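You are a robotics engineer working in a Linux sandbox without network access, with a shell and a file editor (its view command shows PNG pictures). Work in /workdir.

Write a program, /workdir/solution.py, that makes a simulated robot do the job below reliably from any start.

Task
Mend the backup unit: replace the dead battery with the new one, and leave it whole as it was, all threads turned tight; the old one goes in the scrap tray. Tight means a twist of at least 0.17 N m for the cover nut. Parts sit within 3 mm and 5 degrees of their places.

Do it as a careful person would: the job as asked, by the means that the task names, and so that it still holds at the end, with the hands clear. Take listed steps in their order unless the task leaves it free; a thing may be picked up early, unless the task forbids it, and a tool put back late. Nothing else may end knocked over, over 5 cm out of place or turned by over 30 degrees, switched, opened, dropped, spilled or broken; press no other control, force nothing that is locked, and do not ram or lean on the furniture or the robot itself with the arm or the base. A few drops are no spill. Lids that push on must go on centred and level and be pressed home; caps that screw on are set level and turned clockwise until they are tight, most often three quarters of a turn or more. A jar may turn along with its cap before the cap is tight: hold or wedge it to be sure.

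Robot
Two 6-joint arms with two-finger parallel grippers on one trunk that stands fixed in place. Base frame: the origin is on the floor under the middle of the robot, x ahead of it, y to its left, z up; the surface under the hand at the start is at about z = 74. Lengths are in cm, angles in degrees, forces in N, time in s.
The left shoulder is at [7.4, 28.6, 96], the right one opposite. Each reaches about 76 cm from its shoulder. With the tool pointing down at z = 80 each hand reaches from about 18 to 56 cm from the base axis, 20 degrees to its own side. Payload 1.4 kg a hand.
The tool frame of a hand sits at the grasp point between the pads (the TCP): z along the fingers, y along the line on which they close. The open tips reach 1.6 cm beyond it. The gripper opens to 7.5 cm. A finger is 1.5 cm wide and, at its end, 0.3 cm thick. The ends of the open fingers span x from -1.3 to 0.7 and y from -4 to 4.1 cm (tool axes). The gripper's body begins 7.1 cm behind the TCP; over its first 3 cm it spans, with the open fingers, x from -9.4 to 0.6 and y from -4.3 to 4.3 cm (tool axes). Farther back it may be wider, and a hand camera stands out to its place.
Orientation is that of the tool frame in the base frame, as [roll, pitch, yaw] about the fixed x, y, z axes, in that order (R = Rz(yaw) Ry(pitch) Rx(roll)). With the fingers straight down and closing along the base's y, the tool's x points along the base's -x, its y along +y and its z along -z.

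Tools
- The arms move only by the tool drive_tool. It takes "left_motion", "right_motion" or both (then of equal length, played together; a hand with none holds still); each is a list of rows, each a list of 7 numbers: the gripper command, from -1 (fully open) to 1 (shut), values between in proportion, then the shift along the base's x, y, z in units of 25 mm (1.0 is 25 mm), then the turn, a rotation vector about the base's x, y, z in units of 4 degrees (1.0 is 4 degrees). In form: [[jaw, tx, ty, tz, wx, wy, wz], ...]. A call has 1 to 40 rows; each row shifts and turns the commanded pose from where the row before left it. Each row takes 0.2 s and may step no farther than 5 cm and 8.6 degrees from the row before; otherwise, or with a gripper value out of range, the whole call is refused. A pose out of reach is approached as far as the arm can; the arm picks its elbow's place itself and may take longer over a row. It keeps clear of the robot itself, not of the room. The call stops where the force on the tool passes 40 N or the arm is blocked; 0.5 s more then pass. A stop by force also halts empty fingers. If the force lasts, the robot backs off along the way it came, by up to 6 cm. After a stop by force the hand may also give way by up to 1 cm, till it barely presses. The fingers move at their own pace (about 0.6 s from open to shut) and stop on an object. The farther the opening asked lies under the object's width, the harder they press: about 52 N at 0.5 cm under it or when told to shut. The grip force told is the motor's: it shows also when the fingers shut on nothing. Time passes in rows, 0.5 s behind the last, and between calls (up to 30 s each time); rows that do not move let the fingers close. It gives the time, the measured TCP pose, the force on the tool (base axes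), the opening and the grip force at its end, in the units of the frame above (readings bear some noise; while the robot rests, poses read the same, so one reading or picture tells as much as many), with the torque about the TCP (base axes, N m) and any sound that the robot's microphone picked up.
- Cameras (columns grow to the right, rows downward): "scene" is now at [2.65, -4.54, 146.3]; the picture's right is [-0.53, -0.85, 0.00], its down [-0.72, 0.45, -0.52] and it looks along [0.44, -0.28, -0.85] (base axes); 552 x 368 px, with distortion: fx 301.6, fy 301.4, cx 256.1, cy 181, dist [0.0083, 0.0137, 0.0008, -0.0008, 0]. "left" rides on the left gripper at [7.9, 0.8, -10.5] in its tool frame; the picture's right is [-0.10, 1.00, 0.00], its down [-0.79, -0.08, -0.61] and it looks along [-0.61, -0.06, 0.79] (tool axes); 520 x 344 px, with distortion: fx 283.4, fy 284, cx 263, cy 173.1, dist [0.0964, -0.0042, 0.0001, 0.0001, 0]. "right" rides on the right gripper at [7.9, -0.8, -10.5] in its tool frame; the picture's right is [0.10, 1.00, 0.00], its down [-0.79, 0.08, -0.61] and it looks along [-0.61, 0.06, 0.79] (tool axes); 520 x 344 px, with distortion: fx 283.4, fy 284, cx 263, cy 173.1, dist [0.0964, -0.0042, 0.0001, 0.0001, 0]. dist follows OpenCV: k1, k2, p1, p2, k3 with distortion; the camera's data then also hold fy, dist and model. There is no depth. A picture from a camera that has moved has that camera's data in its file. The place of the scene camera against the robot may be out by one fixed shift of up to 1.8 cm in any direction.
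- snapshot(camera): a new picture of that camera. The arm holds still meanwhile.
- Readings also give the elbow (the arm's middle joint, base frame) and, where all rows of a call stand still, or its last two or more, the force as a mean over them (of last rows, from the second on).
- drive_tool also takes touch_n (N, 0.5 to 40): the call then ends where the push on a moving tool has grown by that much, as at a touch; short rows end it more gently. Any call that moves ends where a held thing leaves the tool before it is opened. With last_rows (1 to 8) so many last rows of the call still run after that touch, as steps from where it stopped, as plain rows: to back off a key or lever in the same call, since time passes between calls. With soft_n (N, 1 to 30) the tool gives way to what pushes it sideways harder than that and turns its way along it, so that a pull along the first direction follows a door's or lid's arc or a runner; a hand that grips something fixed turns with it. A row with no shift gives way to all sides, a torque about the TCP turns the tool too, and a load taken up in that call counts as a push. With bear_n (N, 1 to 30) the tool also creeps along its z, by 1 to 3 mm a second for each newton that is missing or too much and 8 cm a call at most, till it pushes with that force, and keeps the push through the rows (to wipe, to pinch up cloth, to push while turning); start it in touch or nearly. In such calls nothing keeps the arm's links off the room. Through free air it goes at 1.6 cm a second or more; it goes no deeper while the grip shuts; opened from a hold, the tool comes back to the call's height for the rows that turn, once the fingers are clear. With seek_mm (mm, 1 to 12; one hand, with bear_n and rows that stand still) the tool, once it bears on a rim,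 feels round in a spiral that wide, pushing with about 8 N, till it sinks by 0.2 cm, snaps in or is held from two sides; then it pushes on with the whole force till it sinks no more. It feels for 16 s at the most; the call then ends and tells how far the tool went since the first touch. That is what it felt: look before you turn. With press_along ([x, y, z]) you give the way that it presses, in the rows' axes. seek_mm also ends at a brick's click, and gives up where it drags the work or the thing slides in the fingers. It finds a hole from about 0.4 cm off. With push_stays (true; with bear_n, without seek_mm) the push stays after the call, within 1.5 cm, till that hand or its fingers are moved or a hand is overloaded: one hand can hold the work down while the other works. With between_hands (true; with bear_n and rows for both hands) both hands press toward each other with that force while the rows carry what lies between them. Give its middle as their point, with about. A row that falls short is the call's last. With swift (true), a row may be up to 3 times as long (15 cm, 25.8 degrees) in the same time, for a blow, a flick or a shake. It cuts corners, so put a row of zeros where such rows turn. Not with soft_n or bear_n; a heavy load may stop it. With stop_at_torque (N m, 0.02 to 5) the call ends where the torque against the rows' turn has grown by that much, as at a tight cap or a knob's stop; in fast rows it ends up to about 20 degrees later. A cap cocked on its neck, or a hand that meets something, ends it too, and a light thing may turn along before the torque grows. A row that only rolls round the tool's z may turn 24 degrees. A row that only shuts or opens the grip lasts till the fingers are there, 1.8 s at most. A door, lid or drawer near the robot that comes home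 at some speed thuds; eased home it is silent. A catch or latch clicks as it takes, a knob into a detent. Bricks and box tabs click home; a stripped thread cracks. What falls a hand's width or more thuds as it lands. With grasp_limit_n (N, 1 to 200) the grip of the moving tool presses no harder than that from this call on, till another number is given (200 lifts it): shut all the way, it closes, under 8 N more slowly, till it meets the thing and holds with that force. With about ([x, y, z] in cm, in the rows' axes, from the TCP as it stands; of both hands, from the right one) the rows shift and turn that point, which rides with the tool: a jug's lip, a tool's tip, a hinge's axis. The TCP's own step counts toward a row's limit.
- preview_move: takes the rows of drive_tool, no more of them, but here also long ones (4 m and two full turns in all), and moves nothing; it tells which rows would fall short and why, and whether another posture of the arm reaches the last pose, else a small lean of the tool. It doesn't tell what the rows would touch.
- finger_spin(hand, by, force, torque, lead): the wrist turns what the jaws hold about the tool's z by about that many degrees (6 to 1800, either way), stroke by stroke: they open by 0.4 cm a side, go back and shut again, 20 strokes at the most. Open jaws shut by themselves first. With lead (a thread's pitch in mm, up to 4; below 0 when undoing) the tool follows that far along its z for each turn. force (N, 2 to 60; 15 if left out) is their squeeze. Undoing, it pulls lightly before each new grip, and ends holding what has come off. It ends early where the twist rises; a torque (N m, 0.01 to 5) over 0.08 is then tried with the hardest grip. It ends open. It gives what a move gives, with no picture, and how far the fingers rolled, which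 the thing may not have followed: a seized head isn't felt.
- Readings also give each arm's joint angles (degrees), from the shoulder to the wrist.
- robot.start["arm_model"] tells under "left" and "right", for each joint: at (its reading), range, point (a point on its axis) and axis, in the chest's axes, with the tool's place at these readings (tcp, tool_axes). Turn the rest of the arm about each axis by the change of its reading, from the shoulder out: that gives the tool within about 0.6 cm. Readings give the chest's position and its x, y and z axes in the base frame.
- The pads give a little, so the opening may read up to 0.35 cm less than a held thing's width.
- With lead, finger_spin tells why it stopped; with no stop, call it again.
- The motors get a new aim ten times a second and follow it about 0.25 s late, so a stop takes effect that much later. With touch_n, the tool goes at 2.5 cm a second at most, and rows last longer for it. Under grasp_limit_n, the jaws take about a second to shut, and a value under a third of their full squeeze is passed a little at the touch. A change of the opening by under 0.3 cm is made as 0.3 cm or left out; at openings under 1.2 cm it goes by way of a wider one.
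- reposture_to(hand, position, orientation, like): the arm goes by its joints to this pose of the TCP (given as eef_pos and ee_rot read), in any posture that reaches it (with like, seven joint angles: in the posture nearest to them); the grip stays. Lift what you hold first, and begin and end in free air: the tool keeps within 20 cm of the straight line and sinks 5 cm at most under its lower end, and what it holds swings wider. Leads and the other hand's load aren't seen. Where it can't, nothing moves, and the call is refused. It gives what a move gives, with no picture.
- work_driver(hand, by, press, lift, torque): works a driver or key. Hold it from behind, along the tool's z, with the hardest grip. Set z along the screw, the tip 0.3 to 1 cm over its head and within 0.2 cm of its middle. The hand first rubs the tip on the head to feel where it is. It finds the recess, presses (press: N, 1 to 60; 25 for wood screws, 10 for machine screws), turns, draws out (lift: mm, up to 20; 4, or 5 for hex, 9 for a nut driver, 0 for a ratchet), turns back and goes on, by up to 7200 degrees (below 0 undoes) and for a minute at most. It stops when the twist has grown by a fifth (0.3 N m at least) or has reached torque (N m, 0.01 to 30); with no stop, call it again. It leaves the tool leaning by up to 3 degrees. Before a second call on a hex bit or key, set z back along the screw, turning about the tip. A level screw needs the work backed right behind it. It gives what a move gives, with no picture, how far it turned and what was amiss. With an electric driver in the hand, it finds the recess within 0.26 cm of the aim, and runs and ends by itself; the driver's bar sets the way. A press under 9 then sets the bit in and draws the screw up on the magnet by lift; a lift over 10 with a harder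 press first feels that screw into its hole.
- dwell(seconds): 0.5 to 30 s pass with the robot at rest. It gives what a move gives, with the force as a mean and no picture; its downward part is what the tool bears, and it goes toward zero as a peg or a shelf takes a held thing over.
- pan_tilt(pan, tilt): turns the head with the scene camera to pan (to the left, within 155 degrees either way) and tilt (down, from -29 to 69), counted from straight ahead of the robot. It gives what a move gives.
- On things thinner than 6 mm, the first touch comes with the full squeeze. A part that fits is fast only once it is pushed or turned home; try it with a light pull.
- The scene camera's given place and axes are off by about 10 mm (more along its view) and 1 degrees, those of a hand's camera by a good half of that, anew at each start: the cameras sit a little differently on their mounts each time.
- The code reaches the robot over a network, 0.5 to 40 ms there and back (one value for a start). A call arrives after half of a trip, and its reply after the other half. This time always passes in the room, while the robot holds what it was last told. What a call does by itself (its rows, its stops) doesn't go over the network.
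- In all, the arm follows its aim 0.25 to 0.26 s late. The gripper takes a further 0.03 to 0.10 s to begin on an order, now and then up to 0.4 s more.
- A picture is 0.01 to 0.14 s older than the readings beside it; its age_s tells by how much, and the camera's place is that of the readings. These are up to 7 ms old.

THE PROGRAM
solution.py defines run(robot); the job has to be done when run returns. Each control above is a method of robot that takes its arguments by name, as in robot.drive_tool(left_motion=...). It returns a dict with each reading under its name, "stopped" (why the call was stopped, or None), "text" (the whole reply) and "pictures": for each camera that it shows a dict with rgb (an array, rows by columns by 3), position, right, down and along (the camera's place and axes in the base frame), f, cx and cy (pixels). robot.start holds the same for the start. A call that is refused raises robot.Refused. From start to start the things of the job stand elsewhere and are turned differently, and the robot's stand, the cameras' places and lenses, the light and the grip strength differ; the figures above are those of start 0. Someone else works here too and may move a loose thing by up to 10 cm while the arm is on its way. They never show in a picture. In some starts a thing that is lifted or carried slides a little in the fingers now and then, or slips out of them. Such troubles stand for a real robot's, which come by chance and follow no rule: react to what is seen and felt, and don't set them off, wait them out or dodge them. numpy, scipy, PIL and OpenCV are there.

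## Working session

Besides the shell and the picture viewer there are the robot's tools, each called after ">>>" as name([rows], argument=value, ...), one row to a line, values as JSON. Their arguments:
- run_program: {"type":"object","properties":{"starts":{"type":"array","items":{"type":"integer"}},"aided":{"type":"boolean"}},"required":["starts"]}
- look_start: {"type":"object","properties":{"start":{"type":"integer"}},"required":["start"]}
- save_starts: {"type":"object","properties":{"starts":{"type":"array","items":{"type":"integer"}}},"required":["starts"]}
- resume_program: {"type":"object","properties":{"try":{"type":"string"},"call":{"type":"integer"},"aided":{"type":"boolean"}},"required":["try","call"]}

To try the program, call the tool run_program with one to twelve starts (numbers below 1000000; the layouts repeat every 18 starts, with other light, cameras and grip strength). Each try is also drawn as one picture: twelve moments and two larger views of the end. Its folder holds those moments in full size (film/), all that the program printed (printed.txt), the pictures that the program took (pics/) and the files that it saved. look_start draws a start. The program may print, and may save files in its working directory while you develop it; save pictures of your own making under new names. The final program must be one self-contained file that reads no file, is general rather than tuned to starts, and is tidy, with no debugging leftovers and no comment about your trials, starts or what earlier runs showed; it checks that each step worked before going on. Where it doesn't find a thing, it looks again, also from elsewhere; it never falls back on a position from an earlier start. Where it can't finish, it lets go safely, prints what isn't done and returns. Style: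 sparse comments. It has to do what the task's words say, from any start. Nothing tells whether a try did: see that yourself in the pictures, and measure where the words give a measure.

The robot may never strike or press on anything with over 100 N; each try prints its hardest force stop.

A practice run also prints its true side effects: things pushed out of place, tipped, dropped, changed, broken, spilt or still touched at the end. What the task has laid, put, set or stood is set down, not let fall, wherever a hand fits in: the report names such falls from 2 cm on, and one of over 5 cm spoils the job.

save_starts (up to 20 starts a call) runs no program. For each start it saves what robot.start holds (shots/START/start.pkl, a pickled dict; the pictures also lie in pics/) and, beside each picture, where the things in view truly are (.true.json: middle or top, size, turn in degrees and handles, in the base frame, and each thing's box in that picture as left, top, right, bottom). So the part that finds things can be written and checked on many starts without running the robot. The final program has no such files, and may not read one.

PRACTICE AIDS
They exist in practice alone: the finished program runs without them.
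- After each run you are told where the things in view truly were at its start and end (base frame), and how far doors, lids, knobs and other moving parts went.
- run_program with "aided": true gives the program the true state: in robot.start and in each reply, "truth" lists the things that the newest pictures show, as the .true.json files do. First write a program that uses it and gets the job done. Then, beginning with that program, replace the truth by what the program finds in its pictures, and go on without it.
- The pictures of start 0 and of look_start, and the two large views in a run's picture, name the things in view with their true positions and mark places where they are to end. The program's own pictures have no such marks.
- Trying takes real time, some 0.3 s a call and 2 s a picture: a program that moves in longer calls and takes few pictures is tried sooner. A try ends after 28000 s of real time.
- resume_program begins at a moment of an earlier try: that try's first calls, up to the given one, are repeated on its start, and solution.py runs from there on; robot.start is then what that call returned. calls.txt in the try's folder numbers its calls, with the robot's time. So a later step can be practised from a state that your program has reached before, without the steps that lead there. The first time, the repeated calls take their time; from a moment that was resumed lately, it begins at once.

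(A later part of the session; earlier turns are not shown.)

```bash
cd /workdir; for s in 170 171 172 173 174 175 176 177 178 179 180 181; do echo "== $s"; grep -h "TROUBLE\|Stuck\|bad width" runs/069_start$s/log.txt | cut -c1-160 | head -8; done; echo; grep -c . tmp/ps_m1.txt; grep FAIL tmp/ps_m1.txt | cut -c1-200 | head -30
```

```text
== 170
49 95 TROUBLE the new battery is out of reach
321 570 TROUBLE the dead battery is not where it was
== 171
== 172
== 173
255 493 TROUBLE the dead battery is not where it was
== 174
== 175
== 176
== 177
== 178
== 179
== 180
== 181

77
21 3 legs 9 drags 1 leans 30 15 30 40 32 24 20 48 20 t10 FAIL fit the contact bridge: there is no way to move the contact bridge MOVED contact bridge [76.  7.] -90
32 14 legs 10 drags 2 leans 55 30 15 40 40 24 20 30 55 20 t20 FAIL fit the contact bridge: there is no way to move the contact bridge MOVED contact bridge [84. 28.] -104
74 2 legs 8 drags 0 leans 40 15 15 24 32 8 20 10 t9 FAIL fit the contact bridge: there is no way to move the contact bridge MOVED contact bridge [67. -4.] -89
122 14 legs 12 drags 2 leans 55 30 15 40 40 24 20 55 20 24 40 40 t13 FAIL tighten the left nut: no arm can turn the left nut MOVED left nut [59. 32.] -28
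153 9 legs 9 drags 0 leans 40 15 15 40 32 16 20 20 10 t18 FAIL fit the contact bridge: there is no way to move the contact bridge MOVED contact bridge [66. -9.] -151
161 17 legs 9 drags 1 leans 55 15 15 40 24 16 40 20 10 t24 FAIL fit the contact bridge: there is no way to move the contact bridge MOVED contact bridge [70. 10.] -90
168 6 legs 12 drags 0 leans 60 30 15 48 24 16 20 10 20 16 24 48 t14 FAIL tighten the right nut: no arm can turn the right nut MOVED right nut [50. 32.] 65
```

View /workdir/runs/069_start176/film.png

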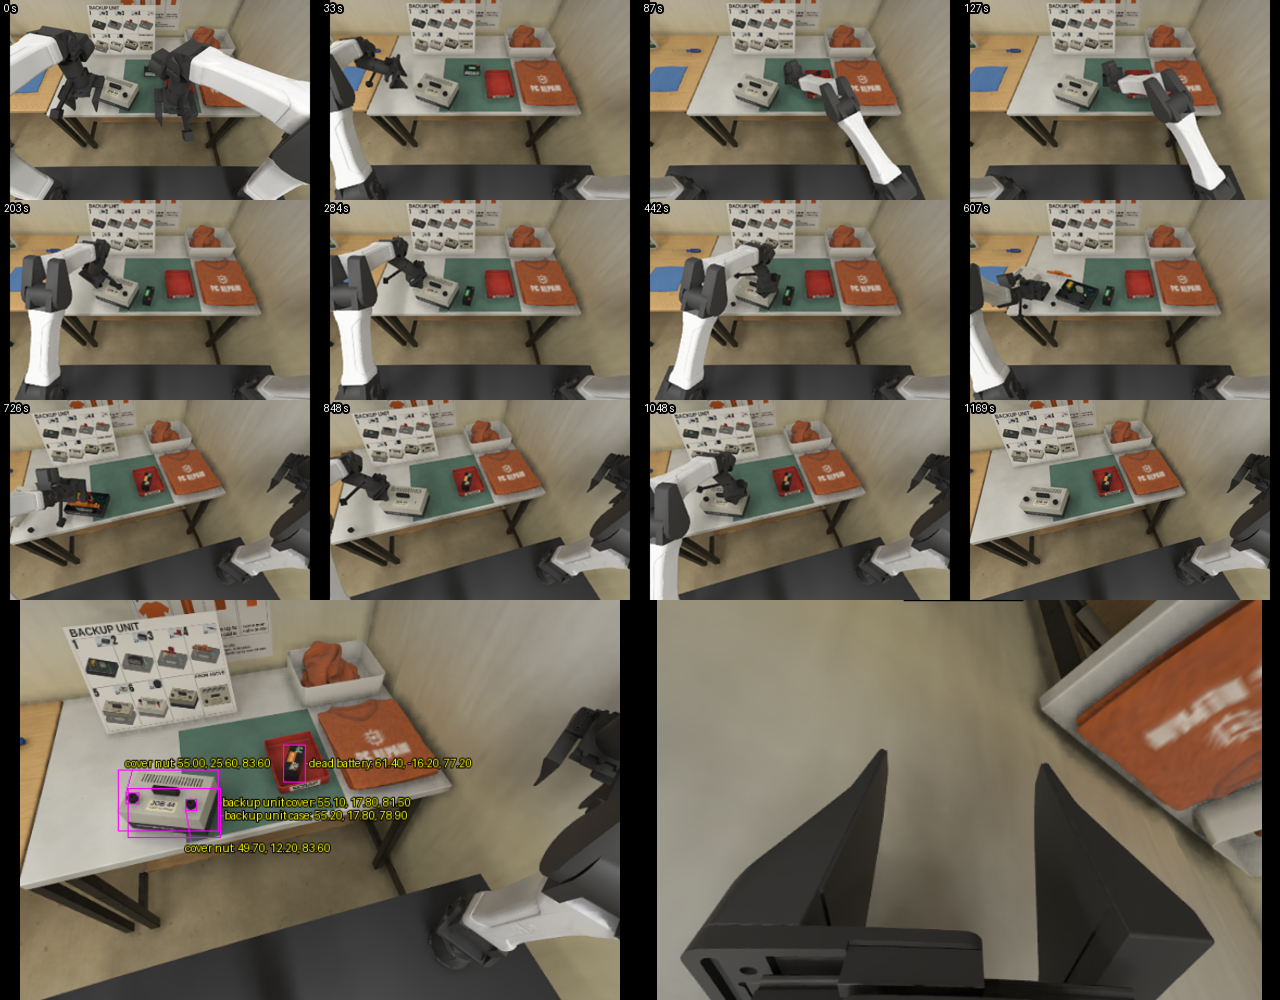

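```bash
cd /workdir; grep -n -B14 -A14 "TROUBLE the dead" runs/069_start170/log.txt | cut -c1-190; echo; grep -n -B14 -A14 "TROUBLE the dead" runs/069_start173/log.txt | cut -c1-190
```

```text
276-306 550 put contact bridge 0.20 [-0.02 -0.11  0.05  0.06 -0.07 -0.45] [-1.  -0.5  5. ]
277-310 553 snap 40 left
278-310 553 see contact bridge 0.40 fit 0.88 98 like 0.78 [ 0.05 -0.01  0.12  0.38 -0.28 -0.53] err [0.46 0.62 0.01 0.02]
279-310 553 === STEP 7 put the dead battery in the scrap tray cpu 43
280-310 553 route dead battery l x0.0 yaw-0 lean40/0 ->(45,-17,-15) c7.9
281-312 560 travel left 1 2 [ 13.  40.  90.  23.  59. -45.] miss [-0.05 -0.15  0.14  0.03 -0.23 -0.1 ]
282-313 560 snap 41 left
283-313 560 see backup unit 0.40 fit 0.76 627 like 0.72 [ 0.   -0.04 -0.02 -0.11  0.05 -0.02] err [0.42 0.53 0.03 0.43]
284-316 563 reach dead battery [ 0.01 -0.03  0.04 -0.38  0.15 -0.18]
285-317 565 closed 4.28 [-0.02  0.02 -0.11  0.33 -0.14  0.03]
286-318 568 STOPPED stopped in row 11 (left hand): the held thing left the tool; the commanded pose is now the measured one
287-318 568 lift dead battery [-1.68  0.89 -3.03  2.41  4.87  0.68] [ 1.4 -1.6  1.2]
288-319 568 snap 42 left
289-319 568 DROPPED dead battery [ 2.05 -1.09  9.03 -2.51 -4.83 -0.68]
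290:321 570 TROUBLE the dead battery is not where it was
291-322 573 travel left 0 0 [21. 38. 63. 69. 91.  6.] miss [-0.11  0.37  0.33 -0.13 -0.17 -0.08]
292-323 573 snap 43 left
293-324 576 travel left 0 0 [  6.  42.  61.  70.  71. -68.] miss [ 0.07 -0.05 -0.51  0.31  0.06  0.35]
294-325 576 snap 44 left
295-326 578 travel left 0 0 [ 15.  12.  94.  55.  85. -14.] miss [ 0.04 -0.34 -0.11  0.19  0.15 -0.35]
296-327 578 snap 45 left
297-327 578 fallen dead battery 0.33 (array([51.49, 13.18, 75.78]), array([ -4.78,  -9.99, -65.7 ]), array([  0.12,  -0.08,   0.98,   1.31, -10.39,  -0.32]), array([ 0.32,  0.51, -0.07, -0.0
298-327 578 route dead battery l x3.0 yaw-0 lean40/0 ->(41,-17,-85) c10.3
299-329 612 travel left 0 1 [ 13.  38.  96.   9.  53. -41.] miss [-0.02 -0.02  0.54 -0.76 -0.02  0.29]
300-330 612 snap 46 left
301-330 612 see dead battery 1 fit 0.81 146 like 0.70 [ 0.12 -0.06  0.    0.97 -0.55  0.23] err [ 0.41  0.4  -0.06  0.05]
302-332 614 reach dead battery [-0.   -0.05  0.1  -0.21  0.1  -0.15]
303-333 616 closed 4.28 [-0.02  0.04 -0.14  0.17  0.06  0.26]
304-334 618 lift dead battery [-0.01  0.23  0.12 -0.09  0.28  0.42] [-1.4  0.3 -8.5]

230-243 470 snap 37 left
231-243 470 gauge dead battery fit 0.58 203 in tool [-0.1  -0.01  0.03  0.07 -0.05 -0.31] width 4.29 [82.58 71.54 71.83]
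232-244 474 travel left 4 0 [ 38.  42.  82.  55. 100.  83.] miss [-0.09 -0.6   1.09 -0.47 -0.16 -0.06]
233-245 474 snap 38 left
234-245 474 gauge dead battery fit 0.80 204 in tool [-0.    0.01  0.   -0.16  0.04  0.2 ] width 4.29 [133.11 115.82 115.76]
235-247 478 put dead battery 0.20 [-0.17  0.29  0.1   0.59  0.19  0.14] [-2.6  4.6  2.8]
236-251 482 snap 39 left
237-251 482 see dead battery 0.40 fit 0.87 214 like 0.67 [-0.09 -0.12 -0.38 -0.4   0.37 -0.07] err [ 0.04 -0.17  0.02  0.08]
238-251 482 route dead battery r x0.0 yaw180 lean10/0 ->(47,-24,-157) c3.4
239-253 489 travel left 1 0 [-55.  -5.  92.  75.  90.   0.] miss [ 0.05  0.14 -0.2   0.06 -0.05  0.32]
240-254 493 travel right 0 1 [43. 52. 62. 55. 89. -2.] miss [ 0.33 -0.74  1.47 -0.93 -0.55 -0.41]
241-255 493 snap 40 right
242-255 493 see dead battery 0.40 fit 0.08 214 like 0.18 [ 0.39 -0.41  0.06  0.01 -0.    0.48] err [-0.28  4.91  0.46  0.55]
243-255 493 see dead battery 1.50 fit 0.09 208 like 0.20 [ 3.44  1.    0.67 -0.18  0.15 -5.42] err [ 2.77  6.33  1.07 -5.34]
244:255 493 TROUBLE the dead battery is not where it was
245-256 499 travel right 1 0 [-55.  -5.  92.  75.  90.   0.] miss [ 0.14 -0.02  0.   -0.14  0.67  0.68]
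246-258 500 snap 41 scene
247-258 500 spot dead battery 0.83 (array([39.64, -4.15, 73.96]), np.float64(-136.0)) err [ 0.12  0.26 -0.04 -1.07]
248-258 500 route dead battery r x0.0 yaw180 lean10/0 ->(47,-24,-157) c3.2
249-260 508 travel right 0 1 [36. 44. 78. 49. 89. -7.] miss [ 0.32 -0.75  1.21 -0.47 -0.37 -0.19]
250-261 508 snap 42 right
251-261 508 see dead battery 0.40 fit 0.82 208 like 0.64 [ 0.   -0.61 -0.64 -0.51  0.56  1.11] err [ 0.17 -0.34 -0.24  0.05]
252-263 511 reach dead battery [ 0.03 -0.01  0.05  0.2  -0.19 -0.17]
253-264 512 closed 4.29 [-0.02  0.09 -0.72 -0.57  0.88  0.19]
254-265 515 lift dead battery [-0.03  0.19  0.36  0.31 -0.3   0.27] [ 0.6  0.6 -8.6]
255-266 515 snap 43 right
256-266 515 gauge dead battery fit 0.78 194 in tool [-0.15  0.01 -0.01 -0.34 -0.32  0.13] width 4.29 [118.4  103.32 103.36]
257-267 518 travel right 1 2 [  9.  43.  80.  48.  88. -14.] miss [-0.08 -0.01  0.73 -0.17  0.02 -0.03]
258-268 518 snap 44 right
```

```bash
cd /workdir; cat src/h_bench.py
```

```text
# ---------------------------------------------------------------- moving about the bench and looking

HOME = np.array([-55.0, -5, 92, 75, 90, 0])


def sits(offset):
    """Whether a part that is so far off its seat counts as sitting in it."""
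    return norm(offset[:2]) < 0.4 and offset[2] < 0.25 and norm(offset[3:5]) < 3.5 and abs(offset[5]) < 10


def pierced(T, placed):
    """Whether other things would run through a battery with the pose T."""
    points = np.vstack([apply(inv(T) @ U, shape.edges[:, :3]) for shape, U in placed])
    return (np.abs(points - [0, 0, 2.6]) < [3.9, 1.2, 1.7]).all(1).sum() > 5


class Bench:
    """What is known of the things, and how the arms move among them and look at them."""

    def __init__(self, robot):
        self.link = Link(robot)
        self.arms = [Arm(self.link, name) for name in ('left', 'right')]
        self.case, self.tray = Thing('backup unit', CASE), Thing('scrap tray', TRAY)
        self.nuts = [make_nut(f'{side} nut', stud) for side, stud in zip(('left', 'right'), STUDS)]
        self.cover, self.bar, self.bridge = make_cover(), make_bar(), make_bridge()
        self.dead, self.new = make_battery('dead battery', DEAD), make_battery('new battery', NEW)
        for part in (*self.nuts, self.cover, self.bar, self.bridge, self.dead):
            part.inside = True
        self.things = [self.case, self.tray, *self.nuts, self.cover, self.bar, self.bridge, self.dead, self.new]
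        self.bare, self.clutter = heights([]) > 0, heights([])
        self.head_error = np.zeros(3)

    def lying(self, *without):
        without += tuple(arm.load for arm in self.arms)
        return [thing for thing in self.things if thing.T is not None and thing not in without]

    def placed(self, *without):
        return [(thing.shape, thing.T) for thing in self.lying(*without)]

    def terrain(self, *without, claims=(), berth=BERTH):
        return Terrain(self.bare, self.clutter, self.placed(*without), claims, berth)

    def obstacles(self):
        return grown(np.maximum(heights(self.placed()), self.clutter), 2)

    def note(self, thing, T):
        """Takes a measured pose as the thing's, set level on what carries it."""
        if thing.shape is NUT and not thing.inside:
            T = pose(rz(bearing(T[:3, 3])), T[:3, 3])
        if thing is self.bar and T[:2, 0] @ thing.T[:2, 0] < 0:  # it looks the same both ways
            T = T @ pose(rz(180))
        if thing.astray:
            off_seat, off_table = untwist(inv(self.case.T @ thing.seat) @ T), T @ inv(thing.rest)
            thing.inside = norm(off_seat[:2]) < 0.5 and (thing.shape is NUT or sits(off_seat))
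            thing.astray = not thing.inside and (off_table[2, 3] > TABLE + 0.9 or off_table[2, 2] < 0.99)
            T = self.case.T @ thing.seat if thing.inside else T
        if thing is self.case or thing.inside:
            U = T @ inv(thing.seat)
            self.case.T = standing(*apply(U, [0, 0, 6])[:2], yaw_of(U))
            for part in self.things:
                if part.inside:
                    part.T = self.case.T @ part.seat
        elif thing.astray:
            thing.T = T
        else:
            thing.T = raised(levelled(T @ inv(thing.rest)), 0.4 * (thing is self.dead)) @ thing.rest

    def shape_of(self, thing):
        """The thing's shape; for the unit, with what can be seen of the parts in it."""
        if thing is not self.case:
            return thing.shape
        shape = SHELL if self.cover.inside else CASE
        for part in self.nuts if self.cover.inside else self.things:
            if part.inside:
                shape = shape.plus(part.shape, part.seat[:3, 3])
        return shape

    def travel(self, arm, q):
        """Goes up as far as needed, across and down to the joint angles q."""
        layer, points, u = self.obstacles(), arm.points(), np.linspace(0, 1, 30)[:, None]
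        for _ in range(3):
            out, back = rising(arm.side, arm.q), rising(arm.side, q)
            for i, j in sorted(itertools.product(range(len(out)), repeat=2), key=lambda k: k[0] + k[1] + 0.1 * max(k)):
                if clearance(layer, arm.fk(out[i] + u * (back[j] - out[i])), points).min() > 2.5:
                    break
            else:
                raise Trouble(f'the {arm.name} arm has no free way')
            arrived = arm.follow(paced(arm.side, [*out[:i + 1], *back[j::-1]]))
            log('travel', arm.name, i, j, q.round(), 'miss', arm.q - q)  #DEV
            self.check_load(arm)
            if arrived:
                return
        raise Trouble(f'the {arm.name} arm is held up')

    def check_load(self, arm):
        """Raises if the load has left the fingers."""
        thing = arm.load
        if thing and arm.width < 0.5:
            thing.T, thing.astray = levelled(arm.T @ inv(arm.hold.T)), True
            log('DROPPED', thing.name, gap(self.case.T @ thing.seat, arm.T @ inv(arm.hold.T)))  #DEV
            arm.load, arm.weight = None, 0.0
            arm.relax()
            arm.grip(7.5)
            raise Elsewhere(thing)

    def withdraw(self, *arms):
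        for arm in arms:
            if np.abs(arm.q - HOME).max() > 8:
                self.travel(arm, HOME)

    def swing(self, arm, T):
        if arm.room(T) < 1:
            raise Trouble(f'the {arm.name} arm does not reach')
        self.withdraw(*(other for other in self.arms if other is not arm))
        self.travel(arm, arm.ik(T))

    def try_swing(self, arm, T):
        try:
            self.swing(arm, T)
        except Elsewhere:
            raise
        except Trouble:
            return False
        return True

    def viewpoints(self, arm, point, distance, count, most_lean=50):
        """Tool poses, as unlike as may be, from which the hand's camera shows the point."""
        yaw, lean, d = combos(np.arange(-180, 180, 15), np.arange(-20, most_lean + 1, 10), distance + np.arange(0, 30, 3))
        R = down(yaw, lean)
        T = pose(R, point - d[:, None] * (R @ [-0.25, 0, 0.97]))
        q = arm.ik(T) - arm.offset
        good = (slack(q) > 10) & (q[:, 0] < 50) & (q[:, 0] > -110) & (norm(T[:, :2, 3] - shoulder(arm.side)[:2]) > 18)
        good[good] = clearance(self.obstacles(), T[good], arm.points()) > 4
        if not good.any():
            return []
        good &= d <= d[good].min() + 7
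        T, q = T[good], q[good] * [1, 1, 1, 1, 1, 0.6]
        chosen = [np.argmin(d[good] + np.abs(lean[good] - 10) / 5 + np.abs(q[:, 4:] - [90, 0]).sum(1) / 8)]
        while len(chosen) < min(count, len(q)):
            chosen.append(norm(q[:, None] - q[chosen]).min(1).argmax())
        return list(T[chosen])

    def nearest(self, point):
        """The arms, the free ones and the nearer first."""
        return sorted(self.arms, key=lambda arm: (arm.load is not None, norm(point[:2] - shoulder(arm.side)[:2])))

    def glance(self, pan=None):
        """A picture of the scene camera, with the arms in it marked."""
        if pan is not None:
            self.link.call('pan_tilt', pan=float(pan), tilt=55.0)
        view = View(self.link.call('snapshot', camera='scene')['pictures']['scene'])
        view.camera[:3, 3] -= self.head_error
        view.hide(solid for arm in self.arms for solid in arm.links())
        keep_view(view, 'scene', self.link.readings)  #DEV
        return view

    def loads(self):
        return [(arm.load.shape, arm.T @ inv(arm.hold.T)) for arm in self.arms if arm.load]

    def see(self, thing, view):
        """Measures a thing near its known pose. Gives the pose as the arm that looks must take it."""
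        if thing.inside:
            return self.see(self.case, view) @ thing.seat
        shape, others = self.shape_of(thing), self.loads()
        others += [(t.shape, t.T) for t in self.lying(thing) if not (t.inside and thing is self.case)]
        frame = pose(p=apply(thing.T, shape.blocks().mean((0, 1))))
        level, found = [(0.4, 0.4, 0.2, 0.6, 0.6, 1.5), (1.5, 1.5, 0.45, 1, 1, 5)], []
        for spread in [(1, 1, 1, 6, 6, 6)] if thing.astray else level:
            match = view.track(shape, thing.T, spread, others, frame)
            likeness = view.likeness(shape, match.T, others)
            log('see', thing.name, spread[0], 'fit', match.fit, match.count, 'like', likeness, gap(thing.T, match.T), 'err', error(thing.name, match.T, thing.shape))  #DEV
            keep_track(view, self, 'see', thing, thing.T, spread, others, frame, match)  #DEV
            if match.fit > 0.42 and match.count > 25 and likeness > (0.2 if match.fit > 0.65 else 0.4):
                found.append(match)
                if match.fit > 0.6:
                    break
        if not found:
            raise Elsewhere(thing)
        T = max(found, key=lambda match: match.fit).T
        self.note(thing, T)
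        return T

    def confirm(self, thing, near):
        """Raises unless the head's picture or, if that shows too little, the near one bears out the thing's pose."""
        others = self.placed(thing) + self.loads()
        for view in (self.glance(bearing(thing.T[:3, 3])), near):
            match = view.track(thing.shape, thing.T, (0.6, 0.6, 0.3, 0.6, 0.6, 1.5), others)
            log('confirm', match.fit, match.count, view.likeness(thing.shape, match.T, others), gap(thing.T, match.T))  #DEV
            if match.count > 60:
                break
        if norm(gap(thing.T, match.T)[:2]) > 1.8 or view.likeness(thing.shape, match.T, others) < 0.45:
            raise Elsewhere(thing)

    def spot(self, thing, view, centre, radius):
        """Searches a picture for a thing that lies on the table."""
        avoid = [t.T[:3, 3] for t in self.lying(thing, self.tray) if not t.inside]
        under = [(TRAY, self.tray.T)] if thing is self.dead else []
        T, score = view.search(self.shape_of(thing), centre, radius, thing.rest, avoid, under, (0.5, 1, 1))
        log('spot', thing.name, score, T is not None and (T[:3, 3], yaw_of(T).round()), 'err', T is not None and error(thing.name, T, thing.shape))  #DEV
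        thing.hunch = [T[:3, 3]] if score > 0.3 else []
        if score > 0.5:
            self.note(thing, T)
        return score > 0.5

    def spot_fallen(self, thing, views):
        """Searches pictures for a thing that may lie anyhow; takes the pose that they all bear out best."""
        def support(T):
            matches = [view.track(thing.shape, T, (0.4, 0.4, 0.4, 3, 3, 3), others) for view in views]
            return np.mean([m.fit * view.likeness(thing.shape, m.T, others, True) for view, m in zip(views, matches)])

        others, over_seat = self.placed(thing), raised(self.case.T @ thing.seat, 1)
        avoid = [nut.T[:3, 3] for nut in self.nuts if nut is not thing and thing.shape is NUT]
        rests, jammed = [thing.rest, *(pose(p=height * UP) for height in (2, 4.3, 6.6, 8.9))], [over_seat]
        battery = thing in (self.dead, self.new)
        if battery:
            rests += [raised(rolled(roll), height) for roll in (-90, 90, 180) for height in (0, 3)]
            jammed += [raised(over_seat, -0.7) @ rolled(roll) for roll in (-45, 45)]
        poses = [view.track(thing.shape, T, (1, 1, 1, 8, 8, 8), others, T @ pose(p=2 * UP)).T for view in views for T in jammed]
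        poses += [view.search(thing.shape, thing.T[:3, 3], 18, rest, avoid, others, (1, 8, 8))[0]
                  for view in views for rest in rests]
        poses = [T for T in poses if T is not None and not (battery and pierced(T, others))]
        score, T = max(((support(T), T) for T in poses), key=lambda f: f[0], default=(0, None))
        log('fallen', thing.name, score, T is not None and (T[:3, 3], rotvec(T[:3, :3]), untwist(inv(self.case.T @ thing.seat) @ T), error(thing.name, T, thing.shape)))  #DEV
        if score > 0.12:
            self.note(thing, T)
        return score > 0.12

    def inspect(self, thing):
        """Goes to measure a thing from near by."""
        for arm in self.nearest(thing.T[:3, 3]):
            for T in self.viewpoints(arm, thing.T[:3, 3] + 3 * UP, 12, 2):
                if self.try_swing(arm, T):
                    return self.see(thing, arm.look())
        raise Trouble(f'no hand can look at the {thing.name}')

    def views(self, centre, count):
        """Goes to look at a place from the hands, steeply first."""
        steep = [(arm, T) for arm in self.nearest(centre) for T in self.viewpoints(arm, np.r_[centre[:2], TABLE], 22, 3, 20)]
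        any_way = [(arm, T) for arm in self.nearest(centre) for T in self.viewpoints(arm, np.r_[centre[:2], TABLE], 22, 3)]
        for arm, T in (steep + any_way)[:count]:
            if self.try_swing(arm, T):
                yield arm.look()

    def find(self, thing, centres, radius):
        """Searches round the centres, from the head and then from the hands."""
        if thing.astray and self.spot_fallen(thing, list(self.views(centres[0], 3))):
            return
        if thing.shape is not NUT:
            self.withdraw(*self.arms)
            if self.spot(thing, self.glance(bearing(centres[0])), centres[0], radius):
                return
        for count, centre in itertools.product((1, 7), centres):
            if any(self.spot(thing, view, centre, radius) for view in self.views(centre, count)):
                return
        raise Trouble(f'the {thing.name} is not found')

    def recover(self, trouble):
        if isinstance(trouble, Elsewhere):
            self.find(trouble.thing, [trouble.thing.T[:3, 3]], 15)

    def persist(self, action, *arguments):
        """Does something, trying again after a setback and looking for what has been moved."""
        for tries_left in range(5, -1, -1):
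            try:
                return action(*arguments)
            except Trouble as trouble:
                log('TROUBLE', trouble)  #DEV
                if not tries_left:
                    raise
                self.recover(trouble)

    def calibrate(self, arm, first):
        """Finds the errors of the arm's joint readings from pictures of the closed unit."""
        middle, pivot, seen = pose(p=COVER_TOP * UP), pose(p=shoulder(arm.side)), []
        known = np.r_[self.case.T[:2, 3], yaw_of(self.case.T)]
        spread = [0.7, 0.7, 0.7, 4, 3, 3, 3, 3, 3, 0.6, 0.6, 0.3, *[10 if first else 0.02] * 3]

        def base(x):
            return pivot @ twist(x[6:12]) @ inv(pivot)

        def misfit(x):
            """x holds the errors of the joints, of the shoulder's pose and of the unit's place."""
            q, units = map(np.array, zip(*seen))
            hands = base(x) @ fk(arm.side, q + x[:6])
            misses = [untwist(T) for T in inv(standing(*known + x[12:]) @ middle) @ hands @ units @ middle]
            misses = (misses / np.repeat([0.12, 0.3], 3)).ravel()
            # The errors turn the hand by degrees, but shift the fingertips little.
            tips = (hands - fk(arm.side, q))[:, :3, 3].mean(0)
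            return np.r_[misses / (1 + misses ** 2 / 4) ** 0.25, tips / 0.3, x / spread]

        for T in self.viewpoints(arm, apply(self.case.T, COVER_TOP * UP), 7, 9):
            if not self.try_swing(arm, T):
                continue
            view = arm.look()
            doubt = (0.6, 0.6, 0.3, 1, 1, 1.5) if seen else (1.5, 1.5, 0.4, 3, 3, 3)
            match = view.track(CLOSED, self.case.T, doubt, frame=pose(p=arm.T[:3, 3]))
            log('calibration view', match.fit, gap(self.case.T, match.T))  #DEV
            keep_track(view, self, 'cal', self.case, self.case.T, doubt, [], pose(p=arm.T[:3, 3]), match)  #DEV
            if match.fit > 0.7:
                seen.append((arm.raw + arm.play, inv(arm.T) @ view.track(CLOSED, match.T, (0.3, 0.3, 0.3, 2, 2, 2)).T))
                x = least_squares(misfit, np.zeros(15)).x
                arm.offset, arm.base = x[:6], base(x)
                if first:
                    self.note(self.case, standing(*known + x[12:]))
                log('offset', x, 'rms', np.sqrt((misfit(x)[:-18].reshape(-1, 6) ** 2).mean(0)), 'err', error('backup unit', standing(*known + x[12:]), CASE))  #DEV
            if len(seen) == (7 if first else 5):
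                break
        if first and len(seen) < 3:
            raise Elsewhere(self.case)

    def survey(self):
        pan = self.link.robot.start['head pan, tilt'][0]
        before = self.glance(pan)
        for arm in self.arms:
            arm.find_mount()
            arm.restart()
            self.travel(arm, HOME)
            arm.find_mount()
            arm.grip(7.5)
        view = self.glance().filled(before)
        ahead = rz(pan) @ [55, 0, 0]
        if not self.spot(self.case, view, ahead, 40):
            self.find(self.case, self.case.hunch + [rz(pan + turn) @ [50, 0, 0] for turn in (25, 0, -25, 50, -50)], 25)
            self.withdraw(*self.arms)
            view = self.glance(bearing(self.case.T[:3, 3]))
        seen_from_head = self.case.T
        missing = [t for t in (self.new, self.tray) if not self.spot(t, view, (ahead + self.case.T[:3, 3]) / 2, 55)]
        self.bare, self.clutter = bare_ground(view, self.case.T, self.placed())
        for thing in missing:
            self.find(thing, [*thing.hunch, *self.hiding_places(view)], 20)
        for arm in self.nearest(self.case.T[:3, 3]):
            self.persist(self.calibrate, arm, not any(a.offset.any() for a in self.arms))
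        self.head_error = seen_from_head[:3, 3] - self.case.T[:3, 3]
        log('head error', self.head_error)  #DEV
        view.camera[:3, 3] -= self.head_error
        for thing in (self.tray, self.new):
            if thing not in missing:
                thing.T = pose(p=-self.head_error) @ thing.T
            self.persist(self.inspect, thing)
        self.bare, self.clutter = bare_ground(view, self.case.T, self.placed())

    def hiding_places(self, view):
        """Points near the known things round which the head has seen no bare table, nearest first."""
        points = np.transpose(combos(np.arange(0, 76, 15.0), np.arange(-75, 76, 15.0), [TABLE]))
        known = np.array([thing.T[:3, 3] for thing in self.lying()])
        far = norm(points[:, None] - known).min(1) + 30 * view.shows(view.project(apply(inv(view.camera), points)))
        return points[np.argsort(far + 30 * self.bare[cells(points)])[:8]]
```

```bash
cd /workdir; cat src/g_plan.py; cat tmp/ps.py
```

```text
# ---------------------------------------------------------------- planning

HOVER = 4.0
BERTH, NARROW_BERTH = 1.5, 0.5
DRAG_OPENING = 4.5


class Leg:
    """One carry: which arm takes the thing how, and where it puts it."""

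    def __init__(self, arm, grip, start, target, final, cost):
        self.arm, self.grip, self.start, self.target = arm, grip, start, target @ grip.tipped
        self.final, self.cost = final, cost

    def claim(self, thing):
        """Points that the hand and the thing take up at either end."""
        points = np.vstack([apply(self.grip.T, hand_with_fingers(self.grip.opening)), thing.points])
        return np.vstack([apply(self.start, points), apply(self.target, points)])


class Terrain:
    """What a hand that moves one thing has to keep clear of, and where the thing may be put."""

    def __init__(self, bare, clutter, placed, claims=(), berth=BERTH):
        built = heights(placed)
        layer = np.maximum(built, clutter)
        self.wider, self.wide = grown(layer, 3) + 1.5, grown(layer, berth) + 0.6 * berth
        self.tight = grown(np.where(layer > 0, layer, -0.7), 0.5)
        self.bare = bare & (built == 0)
        self.ceiling = np.full(layer.shape, 50, 'f4')
        for P in claims:
            np.minimum.at(self.ceiling, cells(P), P[:, 2] - TABLE)
        self.ceiling = -grown(-self.ceiling, 2.5)

    def crowding(self, T, opening, graze=np.inf):
        """The cost of the things near each tool pose T; graze is that of fingers that might touch them."""
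        clear, fingers = clearance(self.wide, T, HAND), clearance(self.tight, T, finger_points(opening + 1))
        cost = np.where(clear > 0, 1 / (np.abs(clear) + 0.9), np.inf) + np.where(fingers < 0.1, graze, 0)
        cost[cost < np.inf] += 2 * (clearance(self.wider, T[cost < np.inf], HAND) < 0)
        return cost

    def effort(self, arm, T, opening, lift, graze=np.inf):
        """The cost of each tool pose T; infinite where it or the lift from it is out of reach or blocked."""
        room = np.minimum(arm.room(T), arm.room(raised(T, lift)))
        cost = np.where(room > 3, 25 / np.maximum(room, 3), np.inf)
        cost[room > 3] += self.crowding(T[room > 3], opening, graze)
        return cost

    def ease(self, arms, grips, places):
        """How well the best of the grips can be had on a thing at each of the places; it goes on below zero."""
        best = np.full(len(places), -200.0)
        for arm, grip in itertools.product(arms, grips):
            T = places @ grip.T
            room = np.minimum(arm.room(T), arm.room(raised(T, HOVER))).clip(None, 20) - grip.cost
            k = np.flatnonzero(room > best)
            k = k[self.crowding(T[k], grip.opening) < np.inf]
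            best[k] = room[k]
        return best

    def margin(self, thing, places):
        """How far the thing keeps within the bare table at each of the places."""
        return depth_in(self.bare)[cells(apply(places.astype('f4'), thing.points))].min(-1)

    def spots(self, thing):
        """Poses in which the thing can lie on bare table, and their costs."""
        corners = apply(thing.rest, thing.shape.blocks().reshape(-1, 3))
        low, high = corners.min(0), corners.max(0)
        x, y = combos(*(np.linspace(a, b, int((b - a) / 2) + 2) for a, b in zip(low[:2], high[:2])))
        margin = depth_in(self.bare & (self.ceiling > high[2] + 1))
        i, j = 3 * np.array(np.nonzero(margin[:156:3, ::3] > 1.8))
        k, yaw = combos(np.arange(len(i)), np.arange(0, 360, 15))
        T = standing(XS[i[k]], YS[j[k]], yaw)
        least = margin[cells(apply(T.astype('f4'), np.c_[x, y, 0 * x]))].min(1)
        return T[least > 1.8] @ thing.rest, 6 / least[least > 1.8].clip(0, 6)


def tray_margin(T):
    """How far a battery with the pose T in the tray keeps from its walls."""
    return ([7.2, 9.2] - np.abs(apply(T, DEAD.blocks()[0])[..., :2])).min((-1, -2))


def tray_spots(tray):
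    T = standing(*combos(np.arange(-4, 4.1), np.arange(-6, 6.1), np.arange(0, 360, 10)), 0.4)
    T = T[tray_margin(T) > 1.6]
    return tray @ T, 6 / tray_margin(T)


def plan_route(arms, terrain, thing, goals, goal_costs, seated=None, relay=True, held=None):
    """The cheapest carries that bring the thing to one of the goals, by way of the table if need be.

    A goal in the unit comes with the terrain `seated`. With held = (arm, grip) the thing is in that hand."""
    def efforts(ways, places, within=None):
        ground, *limits = (within, thing.lift, 0) if within else (terrain, HOVER)
        return np.array([ground.effort(arm, places @ (grip.tipped @ grip.T), grip.opening, *limits) for arm, grip in ways])

    def grip_costs(ways):
        return np.array([grip.cost for _, grip in ways])

    ways = [(arm, grip) for arm in arms for grip in thing.grips if not grip.skew and not grip.roll]
    if held:
        first, first_cost = [held], np.zeros((1, 1))
    else:
        first = ways if thing.inside else list(itertools.product(arms, thing.upper_grips()))
        limits = (thing.lift, 8 * thing.astray) if thing.inside or thing.astray else (HOVER,)
        cost = np.array([g.cost + terrain.effort(arm, thing.T[None] @ g.T, g.opening, *limits)[0] for arm, g in first])
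        first, first_cost = list(itertools.compress(first, cost < np.inf)), cost[cost < np.inf, None]
    if not first or not len(goals):
        return []
    cost = first_cost + efforts(first, goals, seated) + goal_costs
    cost[[bool(seated and (grip.skew or grip.roll)) for _, grip in first]] = np.inf
    i, goal = np.unravel_index(cost.argmin(), cost.shape)
    best, least = [Leg(*first[i], thing.T, goals[goal], True, cost[i, goal])], cost[i, goal]
    if relay and least > 7:
        spots, spot_costs = terrain.spots(thing)
        if len(spots):
            table, first_table = efforts(ways, spots), efforts(first, spots)
            ends, onward, stages = goals, efforts(ways, goals, seated) + goal_costs, []
            for _ in range(2):
                total = table + (onward.min(1) + grip_costs(ways) + 3)[:, None]
                stages.insert(0, (total.argmin(0), onward.argmin(1), ends))
                value = total.min(0) + spot_costs
                cost = first_cost + first_table + value
                i, spot = np.unravel_index(cost.argmin(), cost.shape)
                if cost[i, spot] < least:
                    least = cost[i, spot]
                    best = [Leg(*first[i], thing.T, spots[spot], False, least)]
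                    for way_at, end_of, places in stages:
                        way = way_at[spot]
                        spot = end_of[way]
                        best.append(Leg(*ways[way], best[-1].target, places[spot], places is goals, least))
                ends, onward = spots, table + value
    return best if least < np.inf else []


def dragged(point, move):
    """How a battery moves, in its own frame, when that point on it is dragged along."""
    T, lever = np.eye(4), np.array([-point[1], point[0]])
    for _ in range(8):
        step = np.linalg.solve(np.eye(2) + np.outer(lever, lever) / 24, (move @ T[:3, :3])[:2] / 8)
        T = T @ standing(*step, np.degrees(step @ lever / 24), 0)
    return T


@functools.cache
def possible_drags():
    """In a battery's frame: tool poses with the upper pad on its top, the moves and their outcomes."""
    turn, lean, roll = combos(np.arange(0, 360, 10), (55, 60), (-90, 90))
    R = down(turn, lean) @ rz(roll)
    across = DRAG_OPENING * R[:, :, 1] * np.sign(R[:, 2:, 1])
    moves = [length * rz(way)[:, 0] for way in range(0, 360, 20) for length in (3.6, 7)]
    moves = np.array([move for move in moves if abs(move[1]) < 3.7])  # more might tip it over
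    found = []
    for point in itertools.product((-3.6, 3.6), (-0.8, 0.8), [5.2]):
        lower_tip = point - across + np.reshape([-1, 0, 1], (3, 1, 1)) * R[:, :, 0]
        clear = (np.abs(lower_tip[..., :2]) - [4.85, 2.15]).max(-1).min(0) > 0.7
        starts = pose(R, point - across / 2 - 1.6 * R[:, :, 2])
        found.append((starts[clear], moves, [dragged(point, move) for move in moves]))
    return found


def drags(arm, terrain, battery, place, slid):
    """The drags that the arm can give a battery at that place: cost, arm, start, end and outcome."""
    for starts, moves, outcomes in possible_drags():
        starts, outcomes = place @ starts, place @ outcomes
        costs = terrain.effort(arm, starts, DRAG_OPENING, HOVER) / 4
        k = np.argsort(costs)[:min(12, np.isfinite(costs).sum())]
        if len(k):
            ends = pose(p=moves @ place[:3, :3].T)[:, None] @ starts[k]
            costs = costs[k] + terrain.effort(arm, ends, DRAG_OPENING, HOVER) / 4
            costs += 1.5 * unit(moves)[:, :1] ** 4  # lengthwise it slides less easily
            for way in slid:
                costs += 5 * (unit(moves) @ (way @ place[:3, :3])).clip(0)[:, None] ** 4
            for cost, end, outcome, margin in zip(costs, ends, outcomes, terrain.margin(battery, outcomes)):
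                if cost.min() < np.inf and margin > 0.7:
                    yield 1 + cost.min(), arm, starts[k[cost.argmin()]], end[cost.argmin()], outcome


def plan_drag(arms, terrain, battery, slid):
    """The first of a few drags that bring a battery well within reach; gives arm, start, end and outcome.

    slid lists the directions in which the pad has slid off."""
    chains = [(0, None, battery.T)]
    for _ in range(6 if battery.T[2, 2] > 0.9 else 0):
        longer = [(cost + more, first or drag, drag[-1]) for (cost, first, place), arm in itertools.product(chains, arms)
                  for more, *drag in drags(arm, terrain, battery, place, slid)]
        if not longer:
            break
        longer.sort(key=lambda chain: -chain[0])
        chains = list({(*np.round(c[2][:2, 3] / 1.2), round(yaw_of(c[2]) / 6)): c for c in longer}.values())
        costs, places = np.array([chain[0] for chain in chains]), np.array([chain[2] for chain in chains])
        farther = pose(p=unit(places[:, :3, 3] * [1, 1, 0])) @ places
        ease = np.minimum(*(terrain.ease(arms, battery.upper_grips(), T) for T in (places, farther)))
        order = np.argsort(costs - ease.clip(None, 10))
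        if ease[order[0]] > 3:
            return chains[order[0]][1]
        chains = [chains[i] for i in order[:16]]
    raise Trouble(f'the {battery.name} is out of reach')


class Stroke:
    """How an arm works a nut: its grip, and the tool's yaws at either end of a stroke and where it has most room."""

    def __init__(self, arm, grip, low, high, best):
        self.arm, self.grip, self.low, self.high, self.best = arm, grip, low, high, best
        self.axis = None

    def at(self, yaw):
        return self.axis @ pose(rz(yaw)) @ self.grip.T

    def yaw(self):
        return self.low + (yaw_of(inv(self.axis) @ self.arm.T @ inv(self.grip.T)) - self.low + 60) % 360 - 60

    def turn(self, end, step, **options):
        """Turns the tool about the nut's axis to the yaw `end`."""
        start = self.yaw()
        yaws = start + (end - start) * eased(abs(end - start) / step)
        return self.arm.follow(self.arm.ik(self.at(yaws)), swift=True, **options)

    def let_go(self):
        self.arm.relax()
        self.arm.grip(self.grip.opening)


def plan_stroke(ways, terrain, nut, seat):
    found, yaws = [], np.arange(-360, 360, 5)
    for arm, grip in ways:
        T = seat @ pose(rz(yaws)) @ grip.T
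        room = np.minimum(arm.room(T), arm.room(raised(T, 2)))
        free = np.isfinite(terrain.effort(arm, T, grip.opening, nut.lift, 0)) & (room > 7)
        for bend in (62, 52, 44, 36):
            good = free & (arm.ik(raised(T, 1))[:, 2] > bend)
            run = max((r[good[r]] for r in np.split(np.arange(len(yaws)), np.flatnonzero(~good))), key=len)
            if len(run) > 8:
                trim = max(0, len(run) - 43) // 2
                run = run[trim:len(run) - trim]
                low, high, best = yaws[[run[0], run[-1], run[3 + room[run[3:]].argmax()]]]
                cost = 600 / (high - low) + abs(grip.lean - 15) / 20 + (62 - bend) / 8
                found.append((cost, Stroke(arm, grip, low, high, best)))
    if not found:
        raise Trouble(f'no arm can turn the {nut.name}')
    return min(found, key=lambda f: f[0])[1]


# offline dry run of the planner with noise: python ps.py seed mover part/parts
from g1 import *
import sol, sys, collections
LOG=[]
sol.log=lambda *a:LOG.append(' '.join(str(x) for x in a))
class Dry(Job):
    def jitter(s,T,k=1): return pose(p=np.r_[s.rng.normal(0,.3*k,2),0])@T@pose(rz(s.rng.normal(0,1.0*k)))
    def moved(s,thing):
        if thing is s.victim and not thing.inside and thing.T is not None:
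            s.victim=None; ter=s.terrain(thing)
            for _ in range(100):
                T=pose(p=rz(s.rng.uniform(0,360))@[s.rng.uniform(4,10),0,0])@thing.T
                if ter.margin(thing,T[None])[0]>.5: thing.T=T; LOG.append(f'MOVED {thing.name} {T[:2,3].round()} {yaw_of(T):.0f}'); s.was=LOG[-1]; raise Trouble('moved')
    def carry(s,thing,leg,goal):
        if not leg.arm.load: s.moved(thing)
        s.legs+=1; s.leans.append(leg.grip.lean); leg.arm.load=None; thing.claims=[]
        if leg.final and goal is s.case: thing.inside=True; s.note(s.case,s.jitter(s.case.T,.3))
        else: thing.inside=False; s.note(thing,s.jitter(leg.target))
    def draw_nearer(s):
        s.drags+=1; after=plan_drag(s.arms,s.terrain(s.new),s.new,())[3]
        s.new.T=s.jitter(shifted(s.new.T,.8*gap(s.new.T,after)),1.5)
    def unscrew(s,nut):
        st=plan_stroke(itertools.product(s.arms,nut.grips),s.terrain(nut),nut,nut.T)
        nut.inside=False; st.arm.load,st.arm.hold=nut,st.grip; s.move(nut)
    def take(s,thing,arm,grip): s.moved(thing); raise StopIteration
    def screw(s,nut):
        try: s.start_nut(nut)
        except StopIteration: nut.inside=True; s.note(s.case,s.case.T)
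    def survey(s): pass
    def withdraw(s,*a): pass
if not os.path.exists('ps_data.pkl'):
    D=[]
    for st,v,j in data():
        r=[d for d in sorted(glob.glob(f'/workdir/runs/*_start{st}')) if os.path.exists(d+'/ck_01.pkl') and os.path.exists(d+'/snap001.pkl')][-1]
        s=pickle.load(open(r+'/ck_01.pkl','rb'))[4]
        if 'base' in s['_arms'][0]: D.append((st,[t.T for t in j.things],[(a['offset'],a['base']) for a in s['_arms']],bare_ground(v,j.case.T,j.placed())))
    pickle.dump(D,open('ps_data.pkl','wb'))
def dry(d,seed,mover):
    st,Ts,arms,ground=d; j=job(st%18); j.__class__=Dry; LOG.clear()
    for t,T in zip(j.things,Ts): t.T=T
    for a,(o,b) in zip(j.arms,arms): a.offset,a.base=o,b
    j.bare,j.clutter=ground[0].copy(),ground[1]; j.rng=np.random.default_rng([seed,st]); j.legs=j.drags=0; j.leans=[]; j.was=''
    j.victim=[j.new,j.new,j.cover,j.bar,j.bridge,*j.nuts][j.rng.integers(7)] if mover else None
    for name,*step in j.steps():
        try: j.persist(*step)
        except Trouble as e: return j,f'FAIL {name}: {e} {j.was}'
    return j,''
if __name__=='__main__':
    seed,mover=int(sys.argv[1]),int(sys.argv[2]); a,b=map(int,sys.argv[3].split('/')); n=0
    for d in pickle.load(open('ps_data.pkl','rb'))[a::b]:
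        t=time.time(); j,out=dry(d,seed,mover)
        print(d[0],d[0]%18,'legs',j.legs,'drags',j.drags,'leans',*j.leans,'t%.0f'%(time.time()-t),out,flush=True)
```

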